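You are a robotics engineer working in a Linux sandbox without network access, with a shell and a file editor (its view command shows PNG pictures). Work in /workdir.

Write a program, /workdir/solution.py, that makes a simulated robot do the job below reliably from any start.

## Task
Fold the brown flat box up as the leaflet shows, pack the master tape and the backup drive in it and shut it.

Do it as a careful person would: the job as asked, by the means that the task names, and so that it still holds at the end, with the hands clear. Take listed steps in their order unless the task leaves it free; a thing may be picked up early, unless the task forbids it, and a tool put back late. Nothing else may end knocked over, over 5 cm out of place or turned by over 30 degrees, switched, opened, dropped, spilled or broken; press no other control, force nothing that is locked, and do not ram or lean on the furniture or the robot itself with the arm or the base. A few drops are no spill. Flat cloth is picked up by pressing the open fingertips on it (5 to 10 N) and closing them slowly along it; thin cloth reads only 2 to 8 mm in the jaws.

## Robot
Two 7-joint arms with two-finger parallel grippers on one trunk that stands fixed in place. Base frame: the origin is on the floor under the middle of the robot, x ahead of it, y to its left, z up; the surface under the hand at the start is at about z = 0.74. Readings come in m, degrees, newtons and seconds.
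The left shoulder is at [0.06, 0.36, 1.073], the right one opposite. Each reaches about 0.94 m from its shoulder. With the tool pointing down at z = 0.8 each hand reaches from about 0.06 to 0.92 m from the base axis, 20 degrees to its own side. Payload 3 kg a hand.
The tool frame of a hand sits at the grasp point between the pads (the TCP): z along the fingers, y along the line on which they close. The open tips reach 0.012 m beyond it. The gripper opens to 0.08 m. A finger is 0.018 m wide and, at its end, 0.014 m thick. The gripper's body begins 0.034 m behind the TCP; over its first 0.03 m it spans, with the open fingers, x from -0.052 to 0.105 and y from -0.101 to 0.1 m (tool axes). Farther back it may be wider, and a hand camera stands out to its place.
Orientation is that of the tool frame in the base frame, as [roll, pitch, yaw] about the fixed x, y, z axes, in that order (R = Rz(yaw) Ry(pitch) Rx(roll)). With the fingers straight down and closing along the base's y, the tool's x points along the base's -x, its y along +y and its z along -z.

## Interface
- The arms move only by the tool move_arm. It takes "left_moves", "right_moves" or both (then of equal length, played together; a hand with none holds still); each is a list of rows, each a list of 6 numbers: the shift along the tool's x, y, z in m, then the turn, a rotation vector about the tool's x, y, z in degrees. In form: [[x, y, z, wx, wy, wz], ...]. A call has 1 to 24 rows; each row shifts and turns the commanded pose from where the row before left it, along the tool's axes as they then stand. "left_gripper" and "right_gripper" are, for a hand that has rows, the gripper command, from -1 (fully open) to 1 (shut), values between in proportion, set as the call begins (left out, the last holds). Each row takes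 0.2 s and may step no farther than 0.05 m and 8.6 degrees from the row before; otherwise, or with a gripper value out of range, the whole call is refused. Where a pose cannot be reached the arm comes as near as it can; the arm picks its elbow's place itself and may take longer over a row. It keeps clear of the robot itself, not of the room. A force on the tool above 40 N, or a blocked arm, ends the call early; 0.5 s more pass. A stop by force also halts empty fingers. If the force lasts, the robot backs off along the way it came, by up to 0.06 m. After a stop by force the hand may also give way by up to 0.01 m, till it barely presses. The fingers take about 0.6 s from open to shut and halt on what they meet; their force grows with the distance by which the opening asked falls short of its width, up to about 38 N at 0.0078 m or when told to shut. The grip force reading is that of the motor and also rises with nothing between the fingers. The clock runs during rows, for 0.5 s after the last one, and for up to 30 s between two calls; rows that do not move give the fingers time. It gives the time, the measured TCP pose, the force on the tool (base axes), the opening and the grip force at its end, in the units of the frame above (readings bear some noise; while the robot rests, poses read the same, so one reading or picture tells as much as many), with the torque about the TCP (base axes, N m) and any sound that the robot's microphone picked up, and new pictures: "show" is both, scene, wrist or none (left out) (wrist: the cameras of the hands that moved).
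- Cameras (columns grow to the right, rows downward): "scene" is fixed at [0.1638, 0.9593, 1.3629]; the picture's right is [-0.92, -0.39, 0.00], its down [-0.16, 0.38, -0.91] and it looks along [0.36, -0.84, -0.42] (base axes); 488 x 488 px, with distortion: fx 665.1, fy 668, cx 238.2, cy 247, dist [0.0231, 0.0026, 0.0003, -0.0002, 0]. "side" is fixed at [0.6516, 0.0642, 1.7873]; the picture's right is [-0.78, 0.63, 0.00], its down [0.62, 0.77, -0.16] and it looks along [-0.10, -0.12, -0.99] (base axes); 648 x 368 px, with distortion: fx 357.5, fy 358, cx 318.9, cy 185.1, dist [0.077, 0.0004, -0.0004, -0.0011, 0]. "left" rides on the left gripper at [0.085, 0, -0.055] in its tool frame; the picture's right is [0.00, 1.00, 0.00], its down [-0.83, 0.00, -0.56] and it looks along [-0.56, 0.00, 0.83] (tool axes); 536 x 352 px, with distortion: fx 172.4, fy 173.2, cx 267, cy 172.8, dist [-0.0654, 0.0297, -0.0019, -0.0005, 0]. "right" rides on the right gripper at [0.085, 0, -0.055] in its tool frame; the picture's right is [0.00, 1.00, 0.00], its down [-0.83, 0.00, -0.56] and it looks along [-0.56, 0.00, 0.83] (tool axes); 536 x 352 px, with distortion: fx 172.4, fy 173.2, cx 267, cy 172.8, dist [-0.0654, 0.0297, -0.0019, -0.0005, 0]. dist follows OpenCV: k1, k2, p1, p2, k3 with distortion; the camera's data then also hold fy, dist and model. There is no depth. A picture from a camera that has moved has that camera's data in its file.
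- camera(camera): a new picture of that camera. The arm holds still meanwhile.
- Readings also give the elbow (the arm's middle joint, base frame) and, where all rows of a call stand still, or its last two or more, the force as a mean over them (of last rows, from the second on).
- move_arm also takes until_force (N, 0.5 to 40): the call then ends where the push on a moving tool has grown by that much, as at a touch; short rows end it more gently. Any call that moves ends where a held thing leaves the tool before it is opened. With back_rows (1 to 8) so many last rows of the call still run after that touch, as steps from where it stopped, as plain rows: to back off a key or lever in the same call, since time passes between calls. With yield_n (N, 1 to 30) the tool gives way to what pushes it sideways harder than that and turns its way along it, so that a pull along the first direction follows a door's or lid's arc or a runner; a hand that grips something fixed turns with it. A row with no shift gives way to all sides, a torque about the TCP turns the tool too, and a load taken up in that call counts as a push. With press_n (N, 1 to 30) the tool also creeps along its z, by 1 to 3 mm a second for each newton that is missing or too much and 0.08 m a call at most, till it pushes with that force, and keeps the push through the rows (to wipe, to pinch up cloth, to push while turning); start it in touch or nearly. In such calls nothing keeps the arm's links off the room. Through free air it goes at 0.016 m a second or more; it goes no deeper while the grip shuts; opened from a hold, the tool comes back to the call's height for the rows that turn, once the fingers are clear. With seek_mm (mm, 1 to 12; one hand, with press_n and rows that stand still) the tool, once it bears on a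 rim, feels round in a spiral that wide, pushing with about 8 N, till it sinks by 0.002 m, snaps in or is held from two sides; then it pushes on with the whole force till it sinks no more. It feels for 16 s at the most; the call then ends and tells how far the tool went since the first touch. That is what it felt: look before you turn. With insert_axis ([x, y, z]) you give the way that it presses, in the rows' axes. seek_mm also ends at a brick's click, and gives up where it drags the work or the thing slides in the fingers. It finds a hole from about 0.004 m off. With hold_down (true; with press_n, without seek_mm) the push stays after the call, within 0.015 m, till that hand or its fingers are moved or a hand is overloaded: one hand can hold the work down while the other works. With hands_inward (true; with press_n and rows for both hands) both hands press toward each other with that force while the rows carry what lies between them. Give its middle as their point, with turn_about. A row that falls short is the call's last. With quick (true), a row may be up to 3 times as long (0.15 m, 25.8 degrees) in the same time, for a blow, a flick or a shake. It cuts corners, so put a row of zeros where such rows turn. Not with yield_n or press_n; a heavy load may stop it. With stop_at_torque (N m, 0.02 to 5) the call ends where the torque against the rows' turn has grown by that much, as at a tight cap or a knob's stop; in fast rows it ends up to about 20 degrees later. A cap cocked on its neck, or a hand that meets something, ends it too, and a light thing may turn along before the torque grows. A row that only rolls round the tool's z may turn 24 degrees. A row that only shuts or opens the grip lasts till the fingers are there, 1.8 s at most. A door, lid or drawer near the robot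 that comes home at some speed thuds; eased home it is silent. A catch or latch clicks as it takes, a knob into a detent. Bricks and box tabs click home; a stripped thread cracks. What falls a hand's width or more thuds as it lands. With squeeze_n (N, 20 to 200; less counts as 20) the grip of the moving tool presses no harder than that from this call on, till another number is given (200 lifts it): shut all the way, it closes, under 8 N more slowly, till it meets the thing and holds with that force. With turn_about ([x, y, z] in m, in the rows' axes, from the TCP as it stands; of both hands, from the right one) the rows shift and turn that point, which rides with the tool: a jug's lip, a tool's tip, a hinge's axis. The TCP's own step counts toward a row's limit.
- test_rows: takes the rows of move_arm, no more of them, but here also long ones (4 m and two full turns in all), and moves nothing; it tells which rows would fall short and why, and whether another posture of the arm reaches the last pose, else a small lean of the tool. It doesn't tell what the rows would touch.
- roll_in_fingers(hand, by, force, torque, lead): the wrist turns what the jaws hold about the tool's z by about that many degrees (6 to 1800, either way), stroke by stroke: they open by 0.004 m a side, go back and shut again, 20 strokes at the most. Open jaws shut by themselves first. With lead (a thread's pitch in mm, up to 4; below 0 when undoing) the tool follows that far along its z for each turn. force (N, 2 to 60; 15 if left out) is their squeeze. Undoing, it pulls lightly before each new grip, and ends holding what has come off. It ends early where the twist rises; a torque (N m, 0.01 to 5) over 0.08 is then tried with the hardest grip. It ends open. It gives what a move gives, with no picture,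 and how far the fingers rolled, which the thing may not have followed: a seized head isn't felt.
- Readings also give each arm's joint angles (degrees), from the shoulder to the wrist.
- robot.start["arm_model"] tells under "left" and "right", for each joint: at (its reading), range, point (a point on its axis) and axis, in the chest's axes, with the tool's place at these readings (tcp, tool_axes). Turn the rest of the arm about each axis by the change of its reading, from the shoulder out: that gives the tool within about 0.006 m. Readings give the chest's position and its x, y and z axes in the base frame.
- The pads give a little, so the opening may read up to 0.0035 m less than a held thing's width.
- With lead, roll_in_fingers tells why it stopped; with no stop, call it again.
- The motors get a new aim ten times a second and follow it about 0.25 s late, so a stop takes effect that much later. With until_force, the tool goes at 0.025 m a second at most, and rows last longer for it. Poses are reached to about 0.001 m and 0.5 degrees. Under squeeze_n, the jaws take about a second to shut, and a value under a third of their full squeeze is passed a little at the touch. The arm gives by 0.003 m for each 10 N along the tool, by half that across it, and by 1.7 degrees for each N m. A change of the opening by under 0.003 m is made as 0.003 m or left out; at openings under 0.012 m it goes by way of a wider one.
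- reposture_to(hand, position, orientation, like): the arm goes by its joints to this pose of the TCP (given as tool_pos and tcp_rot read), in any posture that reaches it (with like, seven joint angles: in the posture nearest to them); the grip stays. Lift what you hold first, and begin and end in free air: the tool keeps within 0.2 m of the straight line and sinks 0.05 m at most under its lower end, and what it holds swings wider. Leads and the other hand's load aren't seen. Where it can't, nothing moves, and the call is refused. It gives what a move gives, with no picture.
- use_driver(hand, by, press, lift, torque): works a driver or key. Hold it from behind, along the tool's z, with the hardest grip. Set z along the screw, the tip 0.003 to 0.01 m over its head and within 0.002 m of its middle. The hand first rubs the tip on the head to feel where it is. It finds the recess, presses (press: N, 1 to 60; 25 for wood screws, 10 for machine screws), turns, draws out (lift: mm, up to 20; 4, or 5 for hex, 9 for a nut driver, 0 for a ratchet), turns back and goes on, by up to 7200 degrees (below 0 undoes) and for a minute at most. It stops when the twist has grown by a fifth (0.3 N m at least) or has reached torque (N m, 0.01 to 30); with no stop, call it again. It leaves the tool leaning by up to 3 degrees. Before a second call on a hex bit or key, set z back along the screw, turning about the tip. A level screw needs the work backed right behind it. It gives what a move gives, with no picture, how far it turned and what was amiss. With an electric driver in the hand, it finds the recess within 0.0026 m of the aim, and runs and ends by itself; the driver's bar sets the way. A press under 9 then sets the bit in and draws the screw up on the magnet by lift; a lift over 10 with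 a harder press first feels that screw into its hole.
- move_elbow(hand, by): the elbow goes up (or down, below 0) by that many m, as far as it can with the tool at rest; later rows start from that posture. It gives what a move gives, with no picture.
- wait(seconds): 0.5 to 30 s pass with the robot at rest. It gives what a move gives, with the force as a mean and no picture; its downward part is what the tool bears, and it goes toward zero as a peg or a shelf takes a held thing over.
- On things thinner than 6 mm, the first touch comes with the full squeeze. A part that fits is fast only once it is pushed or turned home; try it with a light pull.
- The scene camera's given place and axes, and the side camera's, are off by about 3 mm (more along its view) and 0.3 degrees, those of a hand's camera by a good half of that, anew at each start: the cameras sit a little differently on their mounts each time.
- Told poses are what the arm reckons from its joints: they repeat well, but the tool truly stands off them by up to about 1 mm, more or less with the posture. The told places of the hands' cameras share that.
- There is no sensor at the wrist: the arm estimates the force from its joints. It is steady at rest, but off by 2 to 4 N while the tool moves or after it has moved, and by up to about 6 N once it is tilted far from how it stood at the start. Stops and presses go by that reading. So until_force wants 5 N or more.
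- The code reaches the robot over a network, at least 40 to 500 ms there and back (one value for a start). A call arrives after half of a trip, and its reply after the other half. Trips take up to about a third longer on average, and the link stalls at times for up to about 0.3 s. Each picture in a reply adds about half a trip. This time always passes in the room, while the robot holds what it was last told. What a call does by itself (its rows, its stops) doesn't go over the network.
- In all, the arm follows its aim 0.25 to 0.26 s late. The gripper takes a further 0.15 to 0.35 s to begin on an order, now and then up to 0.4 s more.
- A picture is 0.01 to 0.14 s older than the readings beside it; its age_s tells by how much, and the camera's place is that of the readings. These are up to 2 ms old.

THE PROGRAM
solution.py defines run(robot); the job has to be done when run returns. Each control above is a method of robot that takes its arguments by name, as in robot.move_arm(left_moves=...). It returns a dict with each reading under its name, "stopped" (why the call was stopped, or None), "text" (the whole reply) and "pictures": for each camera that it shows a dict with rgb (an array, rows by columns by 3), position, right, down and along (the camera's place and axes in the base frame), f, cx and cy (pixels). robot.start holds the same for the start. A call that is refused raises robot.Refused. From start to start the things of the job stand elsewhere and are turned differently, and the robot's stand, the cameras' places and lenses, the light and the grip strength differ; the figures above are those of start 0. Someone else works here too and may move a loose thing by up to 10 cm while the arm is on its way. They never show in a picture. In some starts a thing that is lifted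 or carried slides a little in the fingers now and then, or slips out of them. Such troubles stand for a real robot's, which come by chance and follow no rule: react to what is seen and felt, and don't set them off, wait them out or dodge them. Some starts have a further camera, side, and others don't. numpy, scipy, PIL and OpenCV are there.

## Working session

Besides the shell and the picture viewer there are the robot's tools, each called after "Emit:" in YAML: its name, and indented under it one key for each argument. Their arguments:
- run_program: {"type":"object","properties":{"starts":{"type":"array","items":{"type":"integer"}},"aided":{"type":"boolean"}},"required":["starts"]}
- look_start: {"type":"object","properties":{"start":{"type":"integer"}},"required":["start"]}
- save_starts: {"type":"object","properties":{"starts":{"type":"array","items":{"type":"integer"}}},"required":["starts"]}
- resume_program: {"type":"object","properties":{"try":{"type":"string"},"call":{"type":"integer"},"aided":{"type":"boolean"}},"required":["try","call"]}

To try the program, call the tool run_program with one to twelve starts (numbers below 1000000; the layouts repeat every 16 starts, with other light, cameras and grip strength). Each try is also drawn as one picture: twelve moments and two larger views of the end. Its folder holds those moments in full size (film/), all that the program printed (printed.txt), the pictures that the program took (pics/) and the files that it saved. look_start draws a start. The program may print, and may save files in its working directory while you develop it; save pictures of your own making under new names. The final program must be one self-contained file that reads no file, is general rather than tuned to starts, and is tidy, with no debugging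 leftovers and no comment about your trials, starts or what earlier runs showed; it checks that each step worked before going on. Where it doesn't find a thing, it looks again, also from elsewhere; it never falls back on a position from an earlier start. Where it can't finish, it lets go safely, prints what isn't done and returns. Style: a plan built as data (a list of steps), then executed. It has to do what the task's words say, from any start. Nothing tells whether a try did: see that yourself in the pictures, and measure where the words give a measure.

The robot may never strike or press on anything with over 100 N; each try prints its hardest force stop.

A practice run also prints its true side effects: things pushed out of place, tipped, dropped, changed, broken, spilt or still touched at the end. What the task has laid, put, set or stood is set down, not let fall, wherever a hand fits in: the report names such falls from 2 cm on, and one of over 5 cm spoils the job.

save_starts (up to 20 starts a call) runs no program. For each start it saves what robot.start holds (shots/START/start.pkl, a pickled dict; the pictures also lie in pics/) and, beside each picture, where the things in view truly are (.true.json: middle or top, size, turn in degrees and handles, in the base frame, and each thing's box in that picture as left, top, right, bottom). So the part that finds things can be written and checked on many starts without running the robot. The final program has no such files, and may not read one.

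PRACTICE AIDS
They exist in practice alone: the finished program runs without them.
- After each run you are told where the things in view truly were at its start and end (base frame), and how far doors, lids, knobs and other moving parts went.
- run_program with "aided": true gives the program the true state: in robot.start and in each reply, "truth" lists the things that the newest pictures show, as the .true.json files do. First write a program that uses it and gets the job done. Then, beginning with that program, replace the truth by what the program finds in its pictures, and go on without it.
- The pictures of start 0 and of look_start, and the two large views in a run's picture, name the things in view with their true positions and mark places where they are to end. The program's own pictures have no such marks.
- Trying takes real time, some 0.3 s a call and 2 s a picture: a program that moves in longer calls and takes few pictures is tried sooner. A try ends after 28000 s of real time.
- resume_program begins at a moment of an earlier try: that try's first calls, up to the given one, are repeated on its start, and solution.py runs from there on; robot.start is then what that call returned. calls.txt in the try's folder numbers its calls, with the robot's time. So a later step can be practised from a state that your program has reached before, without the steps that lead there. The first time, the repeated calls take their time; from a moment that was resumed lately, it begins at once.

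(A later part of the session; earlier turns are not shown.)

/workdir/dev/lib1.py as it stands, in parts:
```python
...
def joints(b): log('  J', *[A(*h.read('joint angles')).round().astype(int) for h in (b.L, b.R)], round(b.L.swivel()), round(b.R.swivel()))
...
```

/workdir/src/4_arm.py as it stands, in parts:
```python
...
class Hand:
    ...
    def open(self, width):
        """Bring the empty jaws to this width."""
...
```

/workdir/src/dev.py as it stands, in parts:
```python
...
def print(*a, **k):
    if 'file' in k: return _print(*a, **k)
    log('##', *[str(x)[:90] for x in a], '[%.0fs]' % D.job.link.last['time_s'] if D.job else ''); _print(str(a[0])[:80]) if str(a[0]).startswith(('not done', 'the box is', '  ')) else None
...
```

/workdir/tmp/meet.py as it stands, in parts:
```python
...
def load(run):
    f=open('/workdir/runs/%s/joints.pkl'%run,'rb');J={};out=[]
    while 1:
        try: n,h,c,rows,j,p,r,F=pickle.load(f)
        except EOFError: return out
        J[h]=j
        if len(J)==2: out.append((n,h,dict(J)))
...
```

```bash
cd /workdir; for s in 20 22; do R=104 S=$s W=150 ./L | awk '/crease the inner/{f=1} f' | head -48; done
```

```text
235 ## crease the inner wall [470s]
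242 see box 1 [522 8 -84] q0.85 err [0.7 0.2 -0.3] 
267 see box 1 [524 9 -84] q0.89 err [-0.6 0.7 0.6] IW 67/69 
267 ## raise the front wall [534s]
274 see box 1 [525 9 -85] q0.73 err [-0.5 1.3 0.4] WT 9/1 
281 STOP in row 5 (right hand): the force on the tool passed its limit at 40 N (the readings are from after the stop); the commanded pose is now the m
281 ## the right hand stopped in row 5 (right hand): the force on the tool passed its limit at [561s]
295 see box 2 [529 8 -84] q0.78 err [0.3 -0.5 -0.2] FW 0/-0 WT 9/1 IW 72/66 
300 see box 1 [528 9 -84] q0.88 err [-0.9 0.6 -0 ] FW 3/-1 IW 59/66 
300 -> NOT OK
300 ## raise the front wall [599s]
300 place [528.1 8.6 -84 ] [4 -0 99 60] -> 0:520,4,-85 2:436,-20,-65 8:484,4,-50 min 7.0
305 see box 1 [528 9 -85] q0.76 err [-0.7 1.1 -0.6] IW 59/66 
315 see box 1 [521 2 -85] q0.84 err [0.1 -0.6 0.1] IW 59/66 
322 see box 1 [520 5 -84] q0.69 err [-1.2 1.5 0.5] IW 59/66 
330 STOP in row 5 (right hand): the force on the tool passed its limit at 40 N (the readings are from after the stop); the commanded pose is now the m
330 ## the right hand stopped in row 5 (right hand): the force on the tool passed its limit at [656s]
344 see box 2 [525 2 -85] q0.78 err [-0.1 -0.9 0.4] FW 0/-0 IW 75/64 
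349 see box 1 [524 4 -85] q0.86 err [-1.2 0.8 0.3] FW 3/-1 IW 59/64 
349 -> NOT OK
349 ## raise the front wall [695s]
354 see box 1 [525 4 -84] q0.74 err [-0.1 1.4 0.5] 
360 STOP in row 5 (right hand): the force on the tool passed its limit at 40 N (the readings are from after the stop); the commanded pose is now the m
360 ## the right hand stopped in row 5 (right hand): the force on the tool passed its limit at [713s]
374 see box 2 [529 4 -85] q0.75 err [0.1 0.4 0 ] FW 0/-1 IW 72/62 
379 see box 1 [527 5 -85] q0.86 err [-1.6 1.4 0.1] FW 2/-1 IW 58/62 
379 -> NOT OK
379 ## raise the front wall [752s]
384 see box 1 [530 6 -85] q0.78 err [0.6 2.1 -0 ] 
398 STOP in row 5 (right hand): the force on the tool passed its limit at 40 N (the readings are from after the stop); the commanded pose is now the m
398 ## the right hand stopped in row 5 (right hand): the force on the tool passed its limit at [781s]
412 see box 2 [533 7 -86] q0.76 err [-0 -0.5 0.3] FW 0/-1 IW 84/62 
417 see box 1 [532 7 -86] q0.83 err [-1.4 0.5 0.4] FW 6/-1 IW 89/25 
417 -> NOT OK
417 ## raise the front wall [819s]
417 place [531.6 7.5 -85.6] [3 -1 99 57] -> 0:520,4,-85 2:436,-20,-65 8:484,4,-50 min 7.0
422 see box 1 [530 8 -86] q0.65 err [-2.6 0.8 -0.2] FW 6/-1 IW 89/25 
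432 see box 1 [522 3 -85] q0.74 err [-1.3 0.3 0 ] FW 6/-1 IW 89/25 
439 see box 1 [491 2 -85] q0.41 err [-32.1 -1 0.4] FW 6/-1 IW 89/25 
446 see box 2 [522 3 -85] q0.73 err [-0.8 0.1 0.2] FW 6/-1 IW 89/25 
451 see box 1 [491 2 -85] q0.40 err [-32 -0.9 0.3] FW 6/-1 IW 89/25 
458 see box 2 [522 3 -85] q0.73 err [-0.8 0.3 0.2] FW 6/-1 IW 89/25 
463 see box 1 [491 2 -85] q0.41 err [-32.1 -0.9 0.4] FW 6/-1 IW 89/25 
470 see box 2 [522 3 -85] q0.73 err [-1 -0.2 0.2] FW 6/-1 IW 89/25 
475 see box 1 [491 2 -85] q0.40 err [-32.3 -0.9 0.1] FW 6/-1 IW 89/25 
482 see box 2 [522 3 -85] q0.73 err [-0.8 0.1 0.2] FW 6/-1 IW 89/25 
482 ## the box does not stay where it is [942s]
488 see box 2 [523 3 -85] q0.76 err [-0.5 -0.1 0.3] FW 0/-1 IW 85/25 
280 ## crease the inner wall [589s]
287 see box 1 [547 8 -85] q0.83 err [1.8 -0.1 0.3] 
326 see box 1 [548 9 -85] q0.91 err [0.4 0.8 0.2] IW 65/65 
326 ## raise the front wall [679s]
332 see box 1 [550 8 -85] q0.76 err [1.6 0.5 0.1] 
340 STOP in row 5 (right hand): the force on the tool passed its limit at 40 N (the readings are from after the stop); the commanded pose is now the m
340 ## the right hand stopped in row 5 (right hand): the force on the tool passed its limit at [708s]
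353 see box 2 [554 7 -85] q0.83 err [1.3 -1.6 -0.1] FW 0/-0 IW 68/63 
358 see box 1 [552 9 -85] q0.88 err [-0.5 -0.1 -0.1] FW 4/-1 IW 56/63 
358 -> NOT OK
358 ## raise the front wall [746s]
363 see box 1 [554 10 -84] q0.74 err [0.7 0.8 0.7] 
369 STOP in row 5 (right hand): the force on the tool passed its limit at 40 N (the readings are from after the stop); the commanded pose is now the m
369 ## the right hand stopped in row 5 (right hand): the force on the tool passed its limit at [767s]
382 see box 2 [562 7 -85] q0.83 err [1.2 -1.7 0.7] FW 0/-1 IW 69/62 
387 see box 1 [560 9 -85] q0.89 err [-0.9 -0 0.7] FW 4/-1 IW 58/62 
387 -> NOT OK
387 ## raise the front wall [804s]
392 see box 1 [562 9 -85] q0.77 err [0.9 0.1 1 ] 
399 STOP in row 5 (right hand): the force on the tool passed its limit at 40 N (the readings are from after the stop); the commanded pose is now the m
399 ## the right hand stopped in row 5 (right hand): the force on the tool passed its limit at [825s]
412 see box 2 [568 9 -86] q0.83 err [2 -1.4 0.9] FW 0/-1 IW 70/62 
417 see box 1 [566 10 -86] q0.88 err [-0.1 -0 0.9] FW 3/-1 IW 58/62 
417 -> NOT OK
417 ## raise the front wall [863s]
422 see box 1 [568 11 -85] q0.77 err [1.5 0.5 1.7] 
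441 STOP in row 5 (right hand): the force on the tool passed its limit at 42 N (the readings are from after the stop); the commanded pose is now the m
441 ## the right hand stopped in row 5 (right hand): the force on the tool passed its limit at [901s]
455 see box 2 [573 10 -87] q0.81 err [1.5 -1 0.1] FW 0/-1 IW 74/23 
460 see box 1 [571 11 -87] q0.84 err [-1.4 0.1 0.1] FW 7/-1 IW 89/23 
460 -> NOT OK
460 ## raise the front wall [940s]
465 see box 1 [540 9 -87] q0.42 err [-32.4 -1.8 -0.3] FW 7/-1 IW 89/23 
472 see box 2 [573 10 -87] q0.73 err [1.2 -1 0.1] FW 7/-1 IW 89/23 
477 see box 1 [540 9 -87] q0.42 err [-32.4 -1.7 -0.3] FW 7/-1 IW 89/23 
484 see box 2 [573 10 -87] q0.73 err [1.3 -1.4 0.1] FW 7/-1 IW 89/23 
489 see box 1 [540 10 -87] q0.42 err [-32.2 -1.3 -0.4] FW 7/-1 IW 89/23 
496 see box 2 [573 10 -87] q0.73 err [1.3 -1.1 0.1] FW 7/-1 IW 89/23 
501 see box 1 [540 9 -88] q0.41 err [-32.1 -1.9 -0.5] FW 7/-1 IW 89/23 
508 see box 2 [573 10 -87] q0.73 err [1.3 -1.2 0.1] FW 7/-1 IW 89/23 
508 ## the box does not stay where it is [1032s]
514 see box 2 [573 10 -87] q0.81 err [1.3 -1 0.1] FW 0/-1 IW 75/23 
518 see box 1 [571 11 -87] q0.85 err [-1.2 0.1 0.2] FW 7/-1 IW 89/23 
518 -> NOT OK
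519 ## not done: raise the front wall [1063s]
519 real 990s
```

```bash
cd /workdir; for s in 30; do R=104 S=$s W=150 ./L | awk '/crease the inner/{f=1} f' | head -70; done
```

```text
229 ## crease the inner wall [502s]
236 see box 1 [586 -131 -75] q0.76 err [1.8 1 -0.4] LS 91/80 
247 STOP in row 6 (right hand): the force on the tool passed its limit at 40 N (the readings are from after the stop); the commanded pose is now the m
247 ## the right hand stopped in row 6 (right hand): the force on the tool passed its limit at [538s]
260 see box 2 [589 -131 -75] q0.87 err [0.1 0.8 0.8] LS 88/80 IW 0/-0 
265 see box 1 [589 -131 -75] q0.90 err [0.2 0.7 0.6] IW 0/-0 
265 -> NOT OK
265 ## crease the inner wall [578s]
271 see box 1 [590 -131 -75] q0.85 err [1.1 1.4 0.8] 
280 STOP in row 3 (right hand): the force on the tool passed its limit at 40 N (the readings are from after the stop); the commanded pose is now the m
280 ## the right hand stopped in row 3 (right hand): the force on the tool passed its limit at [610s]
293 see box 2 [595 -132 -75] q0.88 err [0.6 0.9 0.8] IW 0/-0 
298 see box 1 [594 -132 -75] q0.89 err [0.4 0.9 0.6] IW 0/-0 
298 -> NOT OK
298 ## crease the inner wall [648s]
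304 see box 1 [595 -131 -75] q0.86 err [1.4 1.7 0.9] 
325 see box 1 [599 -132 -75] q0.89 err [0.4 -0.2 -0.2] IW 82/81 
325 ## raise the front wall [708s]
331 see box 1 [601 -131 -75] q0.84 err [1.7 0.6 -0.2] 
354 see box 1 [602 -131 -75] q0.91 err [-0.4 0.9 -0.1] FW 38/39 IW 77/81 
354 ## lock the inner wall in its slots [766s]
358 see box 1 [601 -132 -75] q0.87 err [-0.7 -0.1 0.1] 
398 SND heard: click, click
406 see box 1 [601 -134 -76] q0.86 err [-0.3 1.8 0.2] FW 80/89 WT 30/85 
406 -> NOT OK
406 ## lock the inner wall in its slots [852s]
410 see box 1 [600 -135 -76] q0.78 err [-0.7 1.1 0.2] FW 80/89 WT 30/85 
450 see box 1 [601 -137 -76] q0.87 err [-0.4 2.4 -0.2] FW 79/89 WT 35/83 
450 -> NOT OK
450 ## lock the inner wall in its slots [926s]
454 see box 1 [600 -138 -76] q0.77 err [-0.8 1.4 -0.3] FW 79/89 WT 35/83 
496 see box 1 [601 -139 -77] q0.86 err [-0.3 1.7 0.3] FW 80/89 WT 32/84 
496 -> NOT OK
496 ## lock the inner wall in its slots [1003s]
500 see box 1 [601 -140 -77] q0.78 err [-0.4 0.9 0.3] FW 80/89 WT 32/84 
540 see box 1 [601 -142 -78] q0.86 err [0.1 2.3 0.4] FW 80/89 WT 32/84 
540 -> NOT OK
540 ## lock the inner wall in its slots [1077s]
544 see box 1 [601 -142 -78] q0.78 err [-0.3 1.7 0.4] FW 80/89 WT 32/84 
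583 see box 1 [602 -146 -78] q0.84 err [-0.2 1.5 -0.2] FW 80/89 WT 32/84 
583 -> NOT OK
584 ## not done: lock the inner wall in its slots [1156s]
584 real 1098s
```

```bash
cd /workdir; cat tmp/jt.py; python3 tmp/jt.py 104_start20 275 282; python3 tmp/jt.py 104_start22 333 341;  python3 tmp/jt.py 104_start30 238 248; python3 tmp/jt.py 104_start30 272 281
```

```text
import pickle,sys,numpy as np
np.set_printoptions(precision=1,suppress=True,linewidth=200)
f=open('/workdir/runs/%s/joints.pkl'%sys.argv[1],'rb'); a,b=int(sys.argv[2]),int(sys.argv[3])
while 1:
    try: n,h,c,rows,j,p,r,F=pickle.load(f)
    except EOFError: break
    if a<=n<=b: print(n,h[0],c[:4],len(rows) if rows else '',np.round(j).astype(int),(np.array(p)*1000-(0,0,740)).round(1),np.round(r).astype(int),np.array(F))
275 l move 4 [-17  64  51  98 -57  40 -26] [637.6  22.6  24.4] [180  12  96] [1.2 0.6 1.8]
276 l move 6 [-17  65  50  98 -57  40 -27] [638.8  22.7  16.7] [180  12  96] [1.2 0.8 1.2]
277 l move 3 [-17  65  50  98 -57  40 -27] [638.7  22.4  16.4] [180  12  96] [-2.2  3.3 12.9]
278 l move 3 [-17  65  50  98 -57  40 -27] [638.8  22.3  16.3] [180  12  96] [-3.2  3.1 20.6]
279 l move 1 [-17  65  50  98 -57  40 -27] [638.8  22.3  16.2] [180  12  96] [-4.4  3.9 24.7]
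280 l move 1 [-17  65  50  98 -57  40 -27] [638.8  22.3  16.2] [180  12  96] [-5.1  4.4 26.8]
281 r move 7 [-26  57  67 134 -79  52  92] [381.1  -2.6  51.9] [-180    1 -174] [-0.3  0.9  0.9]
282 l move 2 [-17  65  50  98 -57  40 -27] [639.3  22.4  20.5] [180  12  96] [0.8 0.4 1.5]
333 l move 4 [-17  68  53  92 -58  44 -29] [662.8  23.2  24.3] [-180   12   95] [-0.8 -0.7  0.7]
334 l move 6 [-17  69  52  92 -58  44 -29] [663.3  23.5  16.2] [180  12  95] [-0.5 -1.9 -1.1]
335 l move 3 [-16  69  52  92 -58  44 -29] [663.6  23.3  15.9] [180  12  95] [-3.8  0.6 10.6]
336 l move 3 [-16  69  52  92 -58  44 -29] [663.7  23.3  15.8] [180  12  95] [-5.   3.  20.2]
337 l move 2 [-16  69  52  92 -58  44 -29] [663.7  23.2  15.7] [180  12  95] [-6.2  4.  24.2]
338 l move 1 [-16  69  52  92 -58  44 -29] [663.8  23.1  15.7] [180  12  95] [-6.1  3.7 24.3]
339 l move 1 [-16  69  52  92 -58  44 -29] [664.1  23.3  15.9] [180  12  95] [-6.9  4.3 26.3]
340 r move 7 [-25  58  66 130 -78  53  89] [405.2  -2.8  50.8] [-180    1 -175] [-0.5  0.5  3.2]
341 l move 2 [-16  69  52  92 -58  44 -30] [665.3  23.7  19.6] [180  12  95] [-0.3  0.1 -1.2]
238 l move 2 [  1  68  55  69 -49  58 -22] [ 696.  -100.3  130.3] [-180   12  104] [ 2.7 -0.6  0.8]
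239 l move 4 [  5  77  49  64 -51  50 -23] [696.2 -98.5  24.8] [-180   12  104] [ 2.1 -0.9 -1. ]
240 l move 6 [  6  77  48  64 -51  50 -23] [696.4 -98.4  17. ] [-180   12  104] [ 0.4 -0.8  1.6]
241 l move 3 [  6  78  48  63 -51  50 -23] [697.1 -98.6  16.7] [-180   12  104] [-0.6 -1.2 11.1]
242 l move 3 [  6  78  48  63 -51  50 -23] [697.2 -98.6  16.5] [-180   12  104] [-5.3  1.9 20.5]
243 l move 1 [  6  78  48  63 -51  50 -23] [697.2 -98.7  16.5] [-180   12  104] [-5.9  2.2 22. ]
244 l move 1 [  6  78  48  63 -51  50 -23] [697.3 -98.7  16.5] [-180   12  104] [-5.4  3.6 25. ]
245 l move 1 [  6  78  48  63 -51  50 -23] [697.3 -98.7  16.4] [180  12 104] [-6.3  4.1 26.8]
246 r move 7 [-43  44  55 146 -82  35  69] [ 407.6 -176.9   13.9] [-180    0 -166] [-2.6 -0.2 -1.7]
247 r move 6 [-43  45  55 144 -81  36  68] [ 418.  -174.4   13.4] [-180    0 -166] [-2.6 -0.4 -1.7]
248 l move 2 [  6  77  48  63 -50  50 -24] [700.4 -98.2  19.8] [180  12 104] [ 2.3  0.1 -1.5]
272 l move 4 [  6  76  47  63 -49  50 -24] [701.  -97.4  25.7] [180  12 105] [ 1.5 -0.3  0.2]
273 l move 6 [  7  77  46  63 -49  50 -24] [700.4 -96.9  16.8] [180  12 105] [ 1.9 -0.8  1.1]
274 l move 3 [  7  77  46  62 -48  50 -24] [701.5 -97.7  16.7] [180  12 105] [-0.5  1.1 10.4]
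275 l move 3 [  7  77  46  62 -48  50 -24] [702.  -98.1  16.5] [180  12 105] [-0.5  1.6 18.2]
276 l move 2 [  7  77  46  62 -48  50 -24] [702.1 -98.   16.5] [180  12 105] [-2.7  3.4 21.9]
277 l move 1 [  7  77  46  62 -48  50 -24] [702.2 -98.   16.4] [180  12 105] [-4.3  4.5 25.1]
278 r move 7 [-43  44  55 145 -82  35  68] [ 412.1 -177.7   13.4] [ 180    0 -165] [-1.6  0.7 -0.9]
279 r move 6 [-42  45  55 144 -80  36  67] [ 421.3 -174.7   12.3] [ 180    0 -166] [-11.1  -3.4   6.6]
280 r move 4 [-42  45  55 143 -80  36  66] [ 423.1 -174.4   12.4] [ 180   -1 -165] [-3.  -0.8  1.2]
281 l move 2 [  7  77  46  62 -48  50 -25] [705.3 -97.4  20.4] [180  12 105] [ 0.7 -0.7 -1. ]
```

```bash
cd /workdir; for s in 17 18 19 21 25; do R=104 S=$s W=135 G="STOP|TXT|NOT|##|REF|ELB" ./L | grep -B1 -E "==|STOP|TXT|NOT|REF|ELB|## (a |the .* (is|does))" | grep -v "^--" | grep -v "## the .* hand stopped"; done
```

```text
== runs/104_start17
27 ## move the backup drive out of the way [53s]
38 STOP in row 24 (left hand): the force on the tool passed its limit at 44 N (the readings are from after the stop); the commanded pos
418 ## fold up the right wing [788s]
448 -> NOT OK
544 ## shut the lid [1020s]
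588 ## the box is done [1118s]
== runs/104_start18
226 ## crease the inner wall [475s]
246 STOP in row 2 (left hand): the force on the tool passed its limit at 40 N (the readings are from after the stop); the commanded pos
264 -> NOT OK
422 ## fold up the left wing [840s]
452 -> NOT OK
560 ## pack the backup drive [1100s]
567 REFUSED reposture_to was refused: it found no way there; nothing moved
583 ## shut the lid [1146s]
613 ## the box is done [1216s]
== runs/104_start19
63 ## calibrate the cameras [127s]
73 STOP in row 15 (right hand): the force on the tool passed its limit at 40 N (the readings are from after the stop); the commanded po
82 -> NOT OK
417 ## fold up the left wing [824s]
446 -> NOT OK
557 ## pack the backup drive [1088s]
568 ## a finger came down on something beside the backup drive [1110s]
581 -> NOT OK
602 ## shut the lid [1170s]
645 -> NOT OK
645 ## shut the lid [1265s]
652 STOP in row 4 (right hand): the force on the tool passed its limit at 42 N (the readings are from after the stop); the commanded po
665 -> NOT OK
665 ## shut the lid [1307s]
672 STOP in row 4 (right hand): the force on the tool passed its limit at 40 N (the readings are from after the stop); the commanded po
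685 -> NOT OK
685 ## shut the lid [1349s]
692 STOP in row 4 (right hand): the force on the tool passed its limit at 53 N (the readings are from after the stop); the commanded po
705 -> NOT OK
705 ## shut the lid [1392s]
712 STOP in row 4 (right hand): the force on the tool passed its limit at 40 N (the readings are from after the stop); the commanded po
725 -> NOT OK
== runs/104_start21
10 ## move the master tape out of the way [15s]
18 ## the master tape is not in the jaws [41s]
29 -> NOT OK
58 ## feel the table with the right hand [124s]
67 STOP in row 4 (right hand): the force on the tool passed its limit at 40 N (the readings are from after the stop); the commanded pos
75 -> NOT OK
75 ## feel the table with the right hand [163s]
84 STOP in row 3 (right hand): the force on the tool passed its limit at 40 N (the readings are from after the stop); the commanded pos
92 -> NOT OK
92 ## feel the table with the right hand [203s]
102 STOP in row 15 (right hand): the force on the tool passed its limit at 40 N (the readings are from after the stop); the commanded p
110 -> NOT OK
170 ## fold up the right side [381s]
186 STOP in row 6 (right hand): the force on the tool passed its limit at 40 N (the readings are from after the stop); the commanded po
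204 -> NOT OK
313 ## crease the inner wall [727s]
350 STOP in row 3 (right hand): the force on the tool passed its limit at 40 N (the readings are from after the stop); the commanded po
369 -> NOT OK
591 ## pack the master tape [1330s]
613 -> NOT OK
613 ## pack the master tape [1380s]
623 STOP in row 4 (left hand): the force on the tool passed its limit at 40 N (the readings are from after the stop); the commanded pos
635 -> NOT OK
635 ## pack the master tape [1422s]
645 STOP in row 4 (left hand): the force on the tool passed its limit at 40 N (the readings are from after the stop); the commanded pos
657 -> NOT OK
657 ## pack the master tape [1464s]
667 STOP in row 4 (left hand): the force on the tool passed its limit at 40 N (the readings are from after the stop); the commanded pos
679 -> NOT OK
679 ## pack the master tape [1506s]
689 STOP in row 4 (left hand): the force on the tool passed its limit at 40 N (the readings are from after the stop); the commanded pos
700 -> NOT OK
== runs/104_start25
42 ## feel the table with the right hand [80s]
51 STOP in row 3 (right hand): the force on the tool passed its limit at 40 N (the readings are from after the stop); the commanded pos
59 -> NOT OK
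352 ## lock the inner wall in its slots [711s]
382 STOP in row 1 (left hand): the force on the tool passed its limit at 40 N (the readings are from after the stop); the commanded pos
400 -> NOT OK
400 ## lock the inner wall in its slots [793s]
449 STOP in row 1 (left hand): the force on the tool passed its limit at 40 N (the readings are from after the stop); the commanded pos
467 -> NOT OK
549 ## fold up the left wing [1053s]
578 -> NOT OK
578 ## fold up the left wing [1105s]
604 -> NOT OK
688 ## pack the master tape [1317s]
711 -> NOT OK
711 ## pack the master tape [1359s]
722 ## a finger came down on something beside the master tape [1377s]
733 -> NOT OK
733 ## pack the master tape [1395s]
744 ## a finger came down on something beside the master tape [1412s]
755 -> NOT OK
755 ## pack the master tape [1429s]
766 ## a finger came down on something beside the master tape [1446s]
777 -> NOT OK
803 ## pack the backup drive [1510s]
810 REFUSED reposture_to was refused: it found no way there; nothing moved
826 ## shut the lid [1550s]
867 -> NOT OK
867 ## shut the lid [1638s]
911 ## the box is done [1726s]
```

```bash
cd /workdir; R=104 S=21 W=150 ./L 58 | head -22; python3 tmp/jt.py 104_start21 62 67;  python3 tmp/jt.py 104_start21 82 84; python3 tmp/jt.py 104_start21 99 102; python3 tmp/jt.py 104_start25 48 51;  python3 tmp/jt.py 104_start19 70 73; sed -n '66,68p;84p;102p' runs/104_start21/calls.txt | cut -c1-300
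```

```text
== runs/104_start21
58 see backup 1 [376 429 -120] q0.97 err [-0.9 0.3 0.1] 
58 ## feel the table with the right hand [124s]
58 place [528.1 -96.4 -92.6] [-7 -5 99 99] -> 0:532,-20,-90 12:508,4,-60 min 1.0
62 see box 1 [531 -97 -93] q0.81 err [-1.6 -2.1 0.5] 
67 STOP in row 4 (right hand): the force on the tool passed its limit at 40 N (the readings are from after the stop); the commanded pose is now the me
67 ## the right hand stopped in row 4 (right hand): the force on the tool passed its limit at [145s]
75 see box 2 [531 -88 -93] q0.79 err [-4.8 -1.2 0.4] 
75 -> NOT OK
75 ## feel the table with the right hand [163s]
75 place [531.2 -88.2 -92.6] [-0 1 99 99] -> 0:532,-20,-90 12:508,4,-60 min 1.0
79 see box 1 [535 -89 -93] q0.84 err [-1.1 -2.3 0.4] 
84 STOP in row 3 (right hand): the force on the tool passed its limit at 40 N (the readings are from after the stop); the commanded pose is now the me
84 ## the right hand stopped in row 3 (right hand): the force on the tool passed its limit at [185s]
92 see box 2 [533 -84 -93] q0.78 err [-4.1 -2.1 0.3] 
92 -> NOT OK
92 ## feel the table with the right hand [203s]
92 place [532.9 -84.1 -92.7] [5 5 99 99] -> 0:532,-20,-90 12:508,4,-60 min 1.0
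96 see box 1 [537 -85 -93] q0.82 err [-0.2 -3 0.4] 
102 STOP in row 15 (right hand): the force on the tool passed its limit at 40 N (the readings are from after the stop); the commanded pose is now the 
102 ## the right hand stopped in row 15 (right hand): the force on the tool passed its limit at [228s]
110 see box 2 [533 -11 -93] q0.79 err [-4.5 -2.3 0.4] 
63 r move 4 [-28  58  55 114 -68  49  70] [571.7 -98.9  23. ] [180   0 177] [ 1.7 -0.1  0.9]
64 r move 6 [-27  59  54 114 -68  48  71] [571.  -98.3  15.5] [-180    0  177] [ 1.  -0.3  1.8]
65 r move 2 [-27  58  54 114 -68  48  71] [571.2 -98.6  15.4] [-180    0  177] [ 0.1 -0.9  6. ]
66 r move 1 [-27  58  54 114 -68  48  71] [571.2 -98.6  15.3] [-180    0  177] [-0.7 -1.7  8.6]
67 r move 18 [-25  59  54 112 -68  49  71] [575.1 -84.1  15.2] [-180    0  178] [ 0.7 -0.5  0.7]
82 r move 2 [-26  59  54 112 -68  48  71] [574.9 -91.   15.2] [-180    0  177] [-2.  -1.6  7.4]
83 r move 1 [-26  59  54 112 -68  48  71] [574.9 -91.   15.1] [-180    0  177] [-2.6 -2.1  9.9]
84 r move 17 [-25  59  54 112 -68  49  71] [577.  -85.   15.3] [-180    0  177] [0.2 0.8 0.6]
99 r move 2 [-25  59  53 112 -67  48  70] [576.5 -86.6  15.1] [-180    0  178] [ 0.6 -1.6  7.6]
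100 r move 1 [-25  59  53 112 -67  48  70] [576.6 -86.6  15.1] [-180    0  178] [ 0.7 -1.3  7.6]
101 r move 1 [-25  59  53 112 -67  48  70] [576.6 -86.5  15. ] [-180    0  178] [ 0.  -1.8  9.9]
102 r move 17 [-10  63  52 100 -64  52  74] [573.1  16.9  15.3] [-180    0  178] [ 0.2 -0.8  2.4]
48 r move 6 [-37  43  49 136 -70  34   7] [ 485.9 -187.6   15.3] [ 180    0 -117] [ 0.4 -0.2  1.5]
49 r move 2 [-37  43  49 136 -70  33   7] [ 486.  -187.6   15.1] [ 180    0 -117] [-0.8 -0.9  6.6]
50 r move 1 [-37  43  49 136 -70  33   7] [ 486.  -187.6   15. ] [ 180    0 -117] [-1.6 -1.5  9.7]
51 r move 10 [-36  43  49 135 -69  34   7] [ 488.8 -179.7   15.4] [ 180    0 -117] [ 0.2 -0.5  0.7]
70 r move 6 [-36  45  46 128 -62  35  70] [ 548.8 -223.4   15.5] [180   0 167] [ 0.2 -1.2 -1.5]
71 r move 2 [-36  45  46 128 -63  34  70] [ 548.9 -223.3   15.4] [180   0 167] [-2.2 -2.5  6.3]
72 r move 1 [-36  45  46 128 -63  34  70] [ 548.9 -223.3   15.3] [180   0 167] [-3.  -3.   9.2]
73 r move 20 [-25  45  46 127 -62  35  81] [ 515.9 -128.8   15.5] [180   0 167] [-1.8 -1.3  1.8]
66 143.8 s move_arm
67 145.4 s move_arm
68 146.8 s move_arm
84 185.2 s move_arm
102 228.2 s move_arm
```

```bash
cd /workdir; cat > tmp/rows.py <<'E'
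import pickle,sys,numpy as np
from scipy.spatial.transform import Rotation as R
np.set_printoptions(precision=1,suppress=True,linewidth=200)
f=open('/workdir/runs/%s/joints.pkl'%sys.argv[1],'rb'); a=int(sys.argv[2]); prev={}
while 1:
    try: n,h,c,rows,j,p,r,F=pickle.load(f)
    except EOFError: break
    if n==a:
        P,A=prev[h]; print('from',P)
        for i,w in enumerate(rows,1):
            P=P+A@np.array(w[:3])*1000; A=A@R.from_rotvec(w[3:],degrees=True).as_matrix(); print(i,P,R.from_matrix(A).as_euler('xyz',degrees=True).round())
        print('end',np.array(p)*1000-(0,0,740),F)
    prev[h]=np.array(p)*1000-(0,0,740),R.from_euler('xyz',r,degrees=True).as_matrix()
E
python3 tmp/jt.py 104_start17 33 39; python3 tmp/rows.py 104_start17 38 | tail -8;  R=104 S=17 W=150 ./L | head -24
```

```text
33 l move 4 [ -2  25  22 140 -29  19  38] [487.3 163.5  40.3] [180   0 173] [-1.4 -0.3 -0.2]
34 l move 6 [  1  29  18 139 -32  16  41] [487.7 163.3  16.3] [180   0 173] [-1.3  0.3 -0.1]
35 l move 3 [  1  29  18 139 -32  16  41] [487.7 163.3  16.3] [180   0 173] [-1.3  0.1 -0.4]
36 l move 1 [  1  29  18 139 -32  16  41] [487.7 163.3  16.3] [180   0 173] [-1.3  0.2 -0.3]
37 l move 24 [ -4  27  31 138 -39  22   2] [456.5  99.3  43.7] [180   0 121] [ 0.1  0.4 -0.9]
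38 l move 24 [-33  15  16 164 -67   4 -40] [361.9 359.4  29.9] [180   0  90] [-0.8  1.5 -1.3]
39 l move 10 [-32  15  15 164 -68   4 -39] [361.8 359.6  30.3] [180   0  90] [-2.   0.  -0.2]
18 [392.1 266.3  44. ] [-180.   -0.   90.]
19 [385.5 285.1  44. ] [-180.   -0.   90.]
20 [379.  303.8  44.1] [-180.   -0.   90.]
21 [372.4 322.5  44.1] [-180.   -0.   90.]
22 [365.8 341.2  44.1] [-180.   -0.   90.]
23 [359.2 360.   44.2] [-180.   -0.   90.]
24 [359.2 360.   24.2] [-180.   -0.   90.]
end [361.9 359.4  29.9] [-0.8, 1.5, -1.3]
== runs/104_start17
0 ## look over the table [0s]
10 see box 4 [516 -51 -124] q0.77 err [-1.4 0.1 -0.3] 
10 see master 4 [707 112 -49] q0.81 err [-1.3 -0.7 2.2] 4.8s
10 see backup 4 [479 166 174] q0.87 err [-1.4 0.9 1.2] 4.8s
10 room edge 260 wall -764
10 ## choose where to fold [12s]
10 place [515.6 -50.9 -124.3] [-5 -9 99 13] -> 0:520,-32,-85 12:436,-20,-65 18:484,4,-50 min 1.0
10 ## move the master tape out of the way [12s]
14 see master 1 [707 113 -51] q0.90 err [-0.7 -0.5 0.3] 
27 see master 1 [352 538 -30] q0.86 err [0.7 -0.9 -0 ] 
27 ## move the backup drive out of the way [53s]
31 see backup 1 [477 165 173] q0.93 err [-2.6 -0.3 -0.4] 
38 STOP in row 24 (left hand): the force on the tool passed its limit at 44 N (the readings are from after the stop); the commanded pose is now the me
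38 ## the left hand stopped in row 24 (left hand): the force on the tool passed its limit at 4 [77s]
48 see box 2 [514 -51 -124] q0.80 err [-3.2 0.1 -0.3] 
50 see backup 1 [483 206 -176] q0.17 err [114.6 -163.9 -86.7] 
52 see backup 2 [367 370 89] q0.92 err [-1.2 0.1 -1.8] 
52 ## feel the table with the right hand [95s]
52 place [513.8 -50.9 -124.3] [-5 -9 99 13] -> 0:520,-32,-85 12:436,-20,-65 18:484,4,-50 min 1.0
56 see box 1 [518 -51 -124] q0.86 err [0.6 -0.4 -0.1] 
68 see box 1 [440 -0 -125] q0.91 err [1 0.7 -0.2] 
72 see box 1 [438 -2 -125] q0.74 err [-0.6 -0.5 -0.3] 
77 ## feel the table with the left hand [142s]
```

```bash
cd /workdir; R=104 S=21 W=150 ./L 585 | head -24; python3 tmp/jt.py 104_start21 594 624 | grep -v " r "; R=104 S=25 W=150 ./L 688 | head -30
```

```text
== runs/104_start21
591 see box 1 [509 1 -60] q0.78 err [-0.4 -1.7 0.2] BW 28/33 LID 20/14 LW 102/90 WT 41/82 
591 ## pack the master tape [1330s]
592 see box 1 [509 1 -60] q0.78 err [-0.5 -1.7 0.2] LW 102/90 WT 41/82 
597 see master 1 [378 296 -90] q0.89 err [-0.5 -3.8 0.1] 
613 see master 1 [488 42 35] q0.64 err [2.4 3.3 5.5] 
613 -> NOT OK
613 ## pack the master tape [1380s]
617 see box 1 [509 2 -60] q0.77 err [-0.1 -1.2 0.1] LW 102/90 WT 41/82 
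621 see master 1 [485 38 31] q0.87 err [-0.6 -1 1 ] 
623 STOP in row 4 (left hand): the force on the tool passed its limit at 40 N (the readings are from after the stop); the commanded pose is now the me
623 ## the left hand stopped in row 4 (left hand): the force on the tool passed its limit at 40 [1401s]
633 see box 2 [504 6 -60] q0.87 err [-1.6 -1.2 0.3] LW 102/90 WT 41/82 
635 see master 1 [488 34 31] q0.73 err [4.1 -8.4 0.7] 
635 -> NOT OK
635 ## pack the master tape [1422s]
639 see box 1 [506 6 -60] q0.76 err [0.4 -0.9 -0.1] LW 102/90 WT 41/82 
643 see master 1 [483 41 30] q0.90 err [-0.5 -0.7 -0.2] 
645 STOP in row 4 (left hand): the force on the tool passed its limit at 40 N (the readings are from after the stop); the commanded pose is now the me
645 ## the left hand stopped in row 4 (left hand): the force on the tool passed its limit at 40 [1443s]
655 see box 2 [502 8 -59] q0.87 err [-1.6 -1.5 0.6] LW 102/90 WT 41/82 
657 see master 1 [486 37 34] q0.73 err [3.2 -6.9 4.2] 
657 -> NOT OK
657 ## pack the master tape [1464s]
594 l repo 7 [ -6 -43  15 156  11  66 -89] [377.  301.2 330.2] [180   0  90] [ 0.4 -0.7 -0.9]
595 l repo 7 [ -46  -26   70  167   49   33 -112] [376.7 300.6 130.2] [-180    0   90] [-0.2 -1.   2.2]
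596 l move 2 [ -46  -26   69  167   49   33 -112] [376.9 300.5 130.4] [-180    0   90] [-0.2 -1.   2.1]
598 l move 2 [ -46  -26   69  167   49   33 -112] [376.9 300.5 130.4] [-180    0   90] [-0.2 -1.   2.2]
599 l move 4 [-109  -19  137  161   68   13 -128] [377.1 297.3  40. ] [180   0  90] [ 1.  -1.6  1.9]
600 l move 6 [-112  -26  141  157   82   16 -139] [376.6 298.1  16.8] [180   0  90] [1.3 0.5 0.5]
601 l move 3 [-112  -26  141  157   82   16 -139] [376.6 298.1  16.8] [180   0  90] [1.3 0.6 0.2]
602 l move 1 [-112  -26  141  157   82   16 -139] [376.6 298.1  16.8] [180   0  90] [1.4 0.6 0.3]
603 l move 24 [-74 -35 124 137  57  35 -41] [403.4  33.   68.4] [-180    0  135] [1.4 0.3 1.4]
604 l move 24 [-84 -55 124 120  68  47  26] [494.6  25.1  27.4] [ 180    0 -150] [ 1.2 -0.8  0.8]
605 l move 4 [-85 -56 125 119  69  47  25] [494.8  25.3  19.9] [ 180    0 -150] [ 1.7 -1.   0.2]
606 l move 4 [-85 -56 125 119  69  47  25] [494.8  25.3  20. ] [ 180    0 -150] [ 1.8 -1.3  0.1]
607 l move 2 [-80 -51 118 122  64  50  28] [495.2  24.1  75.1] [ 180    0 -150] [ 1.4 -1.1  0.1]
608 l move 2 [-80 -51 118 122  64  50  28] [493.8  25.   75. ] [ 180    0 -150] [ 1.  -1.   0.3]
609 l move 4 [-88 -60 126 110  68  50  30] [518.7 -17.5  20. ] [-180    0 -150] [ 0.3 -0.6  1.6]
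610 l move 7 [-87 -59 125 114  68  49  28] [510.   -1.9  20.9] [-180    0 -150] [ 0.5 -1.   0.5]
611 l move 3 [-79 -49 113 118  57  55  33] [509.7  -2.2 130.3] [-180    0 -150] [ 1.   0.3 -0.2]
612 l move 2 [-79 -49 113 118  57  55  33] [509.7  -1.4 130.4] [-180    0 -150] [ 0.8 -0.4  1. ]
614 l repo 7 [-12   8  53 112  -7  63  74] [510.5  -0.5 329.9] [ 180    0 -150] [0.6 0.3 0. ]
615 l repo 7 [ -9 -16  32 133  10  61 -42] [484.1 162.9 330.4] [-180    0  120] [ 1.4 -1.2  0.7]
616 l move 2 [ -9 -11  34 138   8  52 -40] [483.9 162.8 272.6] [-180    0  120] [ 0.  -0.3  1. ]
618 l move 2 [ -8 -16  31 133   9  61 -42] [484.3 163.  331.2] [-180    0  120] [-0.5  0.7  1.5]
619 l repo 7 [ -10   -5   48  123    4   60 -109] [472.8  33.3 330.3] [180   0  36] [-0.2  0.   0.1]
620 l repo 7 [-13  24  50 131 -30  38 -85] [473.2  33.2 133.7] [-180    0   35] [ 0.6 -1.1  0.5]
622 l move 2 [-13  24  50 131 -30  38 -85] [473.3  33.5 133.5] [-180    0   35] [ 0.6 -0.7  0.3]
623 l move 4 [ -4  34  40 128 -42  32 -81] [469.5  29.6  56. ] [-179    0   31] [-1.  -0.2  5.3]
624 l move 2 [ -5  34  40 128 -42  32 -82] [469.7  29.7  59.1] [-180    0   31] [ 0.3 -2.2 -0.4]
== runs/104_start25
688 see box 1 [451 -117 -60] q0.77 err [-0.4 -0.2 -0.5] RFE 82/90 LFE 82/90 BW 28/32 LID 18/13 LW 102/91 WT 41/82 
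688 ## pack the master tape [1317s]
689 see box 1 [451 -117 -60] q0.77 err [-0.4 -0.3 -0.5] RFE 82/90 LFE 82/90 LW 102/91 WT 41/82 
694 see master 1 [326 199 -90] q0.85 err [0.3 0.1 -0.1] 
711 see master 1 [428 -74 31] q0.67 err [-1.3 8.1 -0.4] 
711 -> NOT OK
711 ## pack the master tape [1359s]
715 see box 1 [451 -117 -60] q0.77 err [-0.3 0 -0.6] RFE 82/90 LFE 82/90 LW 102/91 WT 41/82 
719 see master 1 [428 -81 31] q0.85 err [-0.7 1.2 0.1] 
722 ## a finger came down on something beside the master tape [1377s]
731 see box 2 [444 -110 -60] q0.82 err [-1 1.1 0 ] RFE 82/90 LFE 82/90 LW 102/91 WT 41/82 
733 see master 1 [427 -79 31] q0.72 err [1.7 -2.8 1.1] 
733 -> NOT OK
733 ## pack the master tape [1395s]
737 see box 1 [445 -110 -61] q0.76 err [0.2 0.6 -0.5] RFE 82/90 LFE 82/90 LW 102/91 WT 41/82 
741 see master 1 [424 -75 30] q0.86 err [-0.8 0.8 0.3] 
744 ## a finger came down on something beside the master tape [1412s]
753 see box 2 [439 -104 -60] q0.82 err [-1 0.5 0.7] RFE 82/90 LFE 82/90 LW 102/91 WT 41/82 
755 see master 1 [423 -73 30] q0.75 err [1.7 -2.4 0.3] 
755 -> NOT OK
755 ## pack the master tape [1429s]
759 see box 1 [440 -104 -61] q0.76 err [0.4 -0.1 -0 ] RFE 82/90 LFE 82/90 LW 102/91 WT 41/82 
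763 see master 1 [420 -70 30] q0.85 err [-1.2 1.4 -0 ] 
766 ## a finger came down on something beside the master tape [1446s]
775 see box 2 [436 -99 -61] q0.81 err [-0.8 0.1 0.3] RFE 82/90 LFE 82/90 LW 102/91 WT 41/82 
777 see master 1 [420 -70 30] q0.78 err [2 -2.8 -0.2] 
777 -> NOT OK
777 ## pack the master tape [1464s]
781 see box 1 [437 -99 -61] q0.76 err [0.4 0 -0.1] RFE 82/90 LFE 82/90 LW 102/91 WT 41/82 
```

```bash
cd /workdir; cat tmp/replay.py; ls runs/104_start21/pics | tail -30 | tr '\n' ' '; ls runs/104_start21/look_06* | tr '\n' ' '
```

```text
import sys; sys.path.insert(0,'/workdir/tmp')
from reroom import *
np.set_printoptions(precision=1, suppress=True, linewidth=200)
def load(f):
    L=pickle.load(open(f,'rb')); t=new_box() if L['name']=='box' else new_goods(L['name']); t.state=dict(L['state']); return L,t,views_of(L)
def show(t,s,v,ground=TABLE):
    im=np.ascontiguousarray(np.asarray(v.picture['rgb'])[...,::-1]); k=1.5; im=cv2.resize(im,None,fx=k,fy=k,interpolation=cv2.INTER_CUBIC)
    e=find_edges(t,s,v,np.ones(len(t.names),bool),2,ground); q=e.strength*np.exp(-(e.offset/1.8)**2)
    for p,w in zip(v.pixels(t.rim(s,e.which)[0]),q): cv2.circle(im,tuple(((p+.5)*k-.5).round().astype(int)),1,(0,int(255*w),int(255*(1-w))),-1)
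    return im
def err(L,s):
    T=L['truth']
    if 'x' not in T: return ''
    dy=wrap(s['yaw']-T['yaw']) if L['name']=='box' else wrap(2*(s['yaw']-T['yaw']))/2
    return str(vec(s['x']-T['x'],s['y']-T['y'],dy))+' '.join(' %s %.0f/%.0f'%(k,s[k],T.get(k,-99)) for k in L['creases'] or {})
if __name__=='__main__':
    ims=[]
    for f in sys.argv[1:]:
        L,t,vs=load(f); s,q=recognise(t,vs,L['creases'],L['radius'],L['turn'],L['ground']); print(f[5:],'q%.2f'%q,err(L,s),'was q%.2f'%L['q'])
        ims+=[show(t,s,v,L['ground']) for v in vs]
    ims+=[ims[0]*0]*(len(ims)%2)
    cv2.imwrite('/workdir/tmp/a.png',np.vstack([np.hstack(ims[i:i+2]) for i in range(0,min(len(ims),6),2)]))
701_left.json 701_left.png 705_left.json 705_left.png 716_left.json 716_left.png 717_right.json 717_right.png 719_left.json 719_left.png 723_left.json 723_left.png 727_left.json 727_left.png 738_left.json 738_left.png 739_right.json 739_right.png 742_left.json 742_left.png 746_left.json 746_left.png 750_left.json 750_left.png 760_left.json 760_left.png 761_right.json 761_right.png 763_left.json 763_left.png runs/104_start21/look_0613_mas.pkl runs/104_start21/look_0617_box.pkl runs/104_start21/look_0621_mas.pkl runs/104_start21/look_0633_box.pkl runs/104_start21/look_0635_mas.pkl runs/104_start21/look_0639_box.pkl runs/104_start21/look_0643_mas.pkl runs/104_start21/look_0655_box.pkl runs/104_start21/look_0657_mas.pkl runs/104_start21/look_0661_box.pkl runs/104_start21/look_0665_mas.pkl runs/104_start21/look_0677_box.pkl runs/104_start21/look_0679_mas.pkl runs/104_start21/look_0683_box.pkl runs/104_start21/look_0687_mas.pkl runs/104_start21/look_0698_box.pkl 
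```

```bash
cd /workdir; python3 tmp/replay.py runs/104_start21/look_0613_mas.pkl runs/104_start21/look_0621_mas.pkl runs/104_start25/look_0711_mas.pkl runs/104_start25/look_0719_mas.pkl
```

```text
104_start21/look_0613_mas.pkl q0.64 [2.4 3.3 5.5] was q0.64
104_start21/look_0621_mas.pkl q0.87 [-0.6 -1.   1. ] was q0.87
104_start25/look_0711_mas.pkl q0.67 [-1.3  8.1 -0.4] was q0.67
104_start25/look_0719_mas.pkl q0.85 [-0.7  1.2  0.1] was q0.85
```

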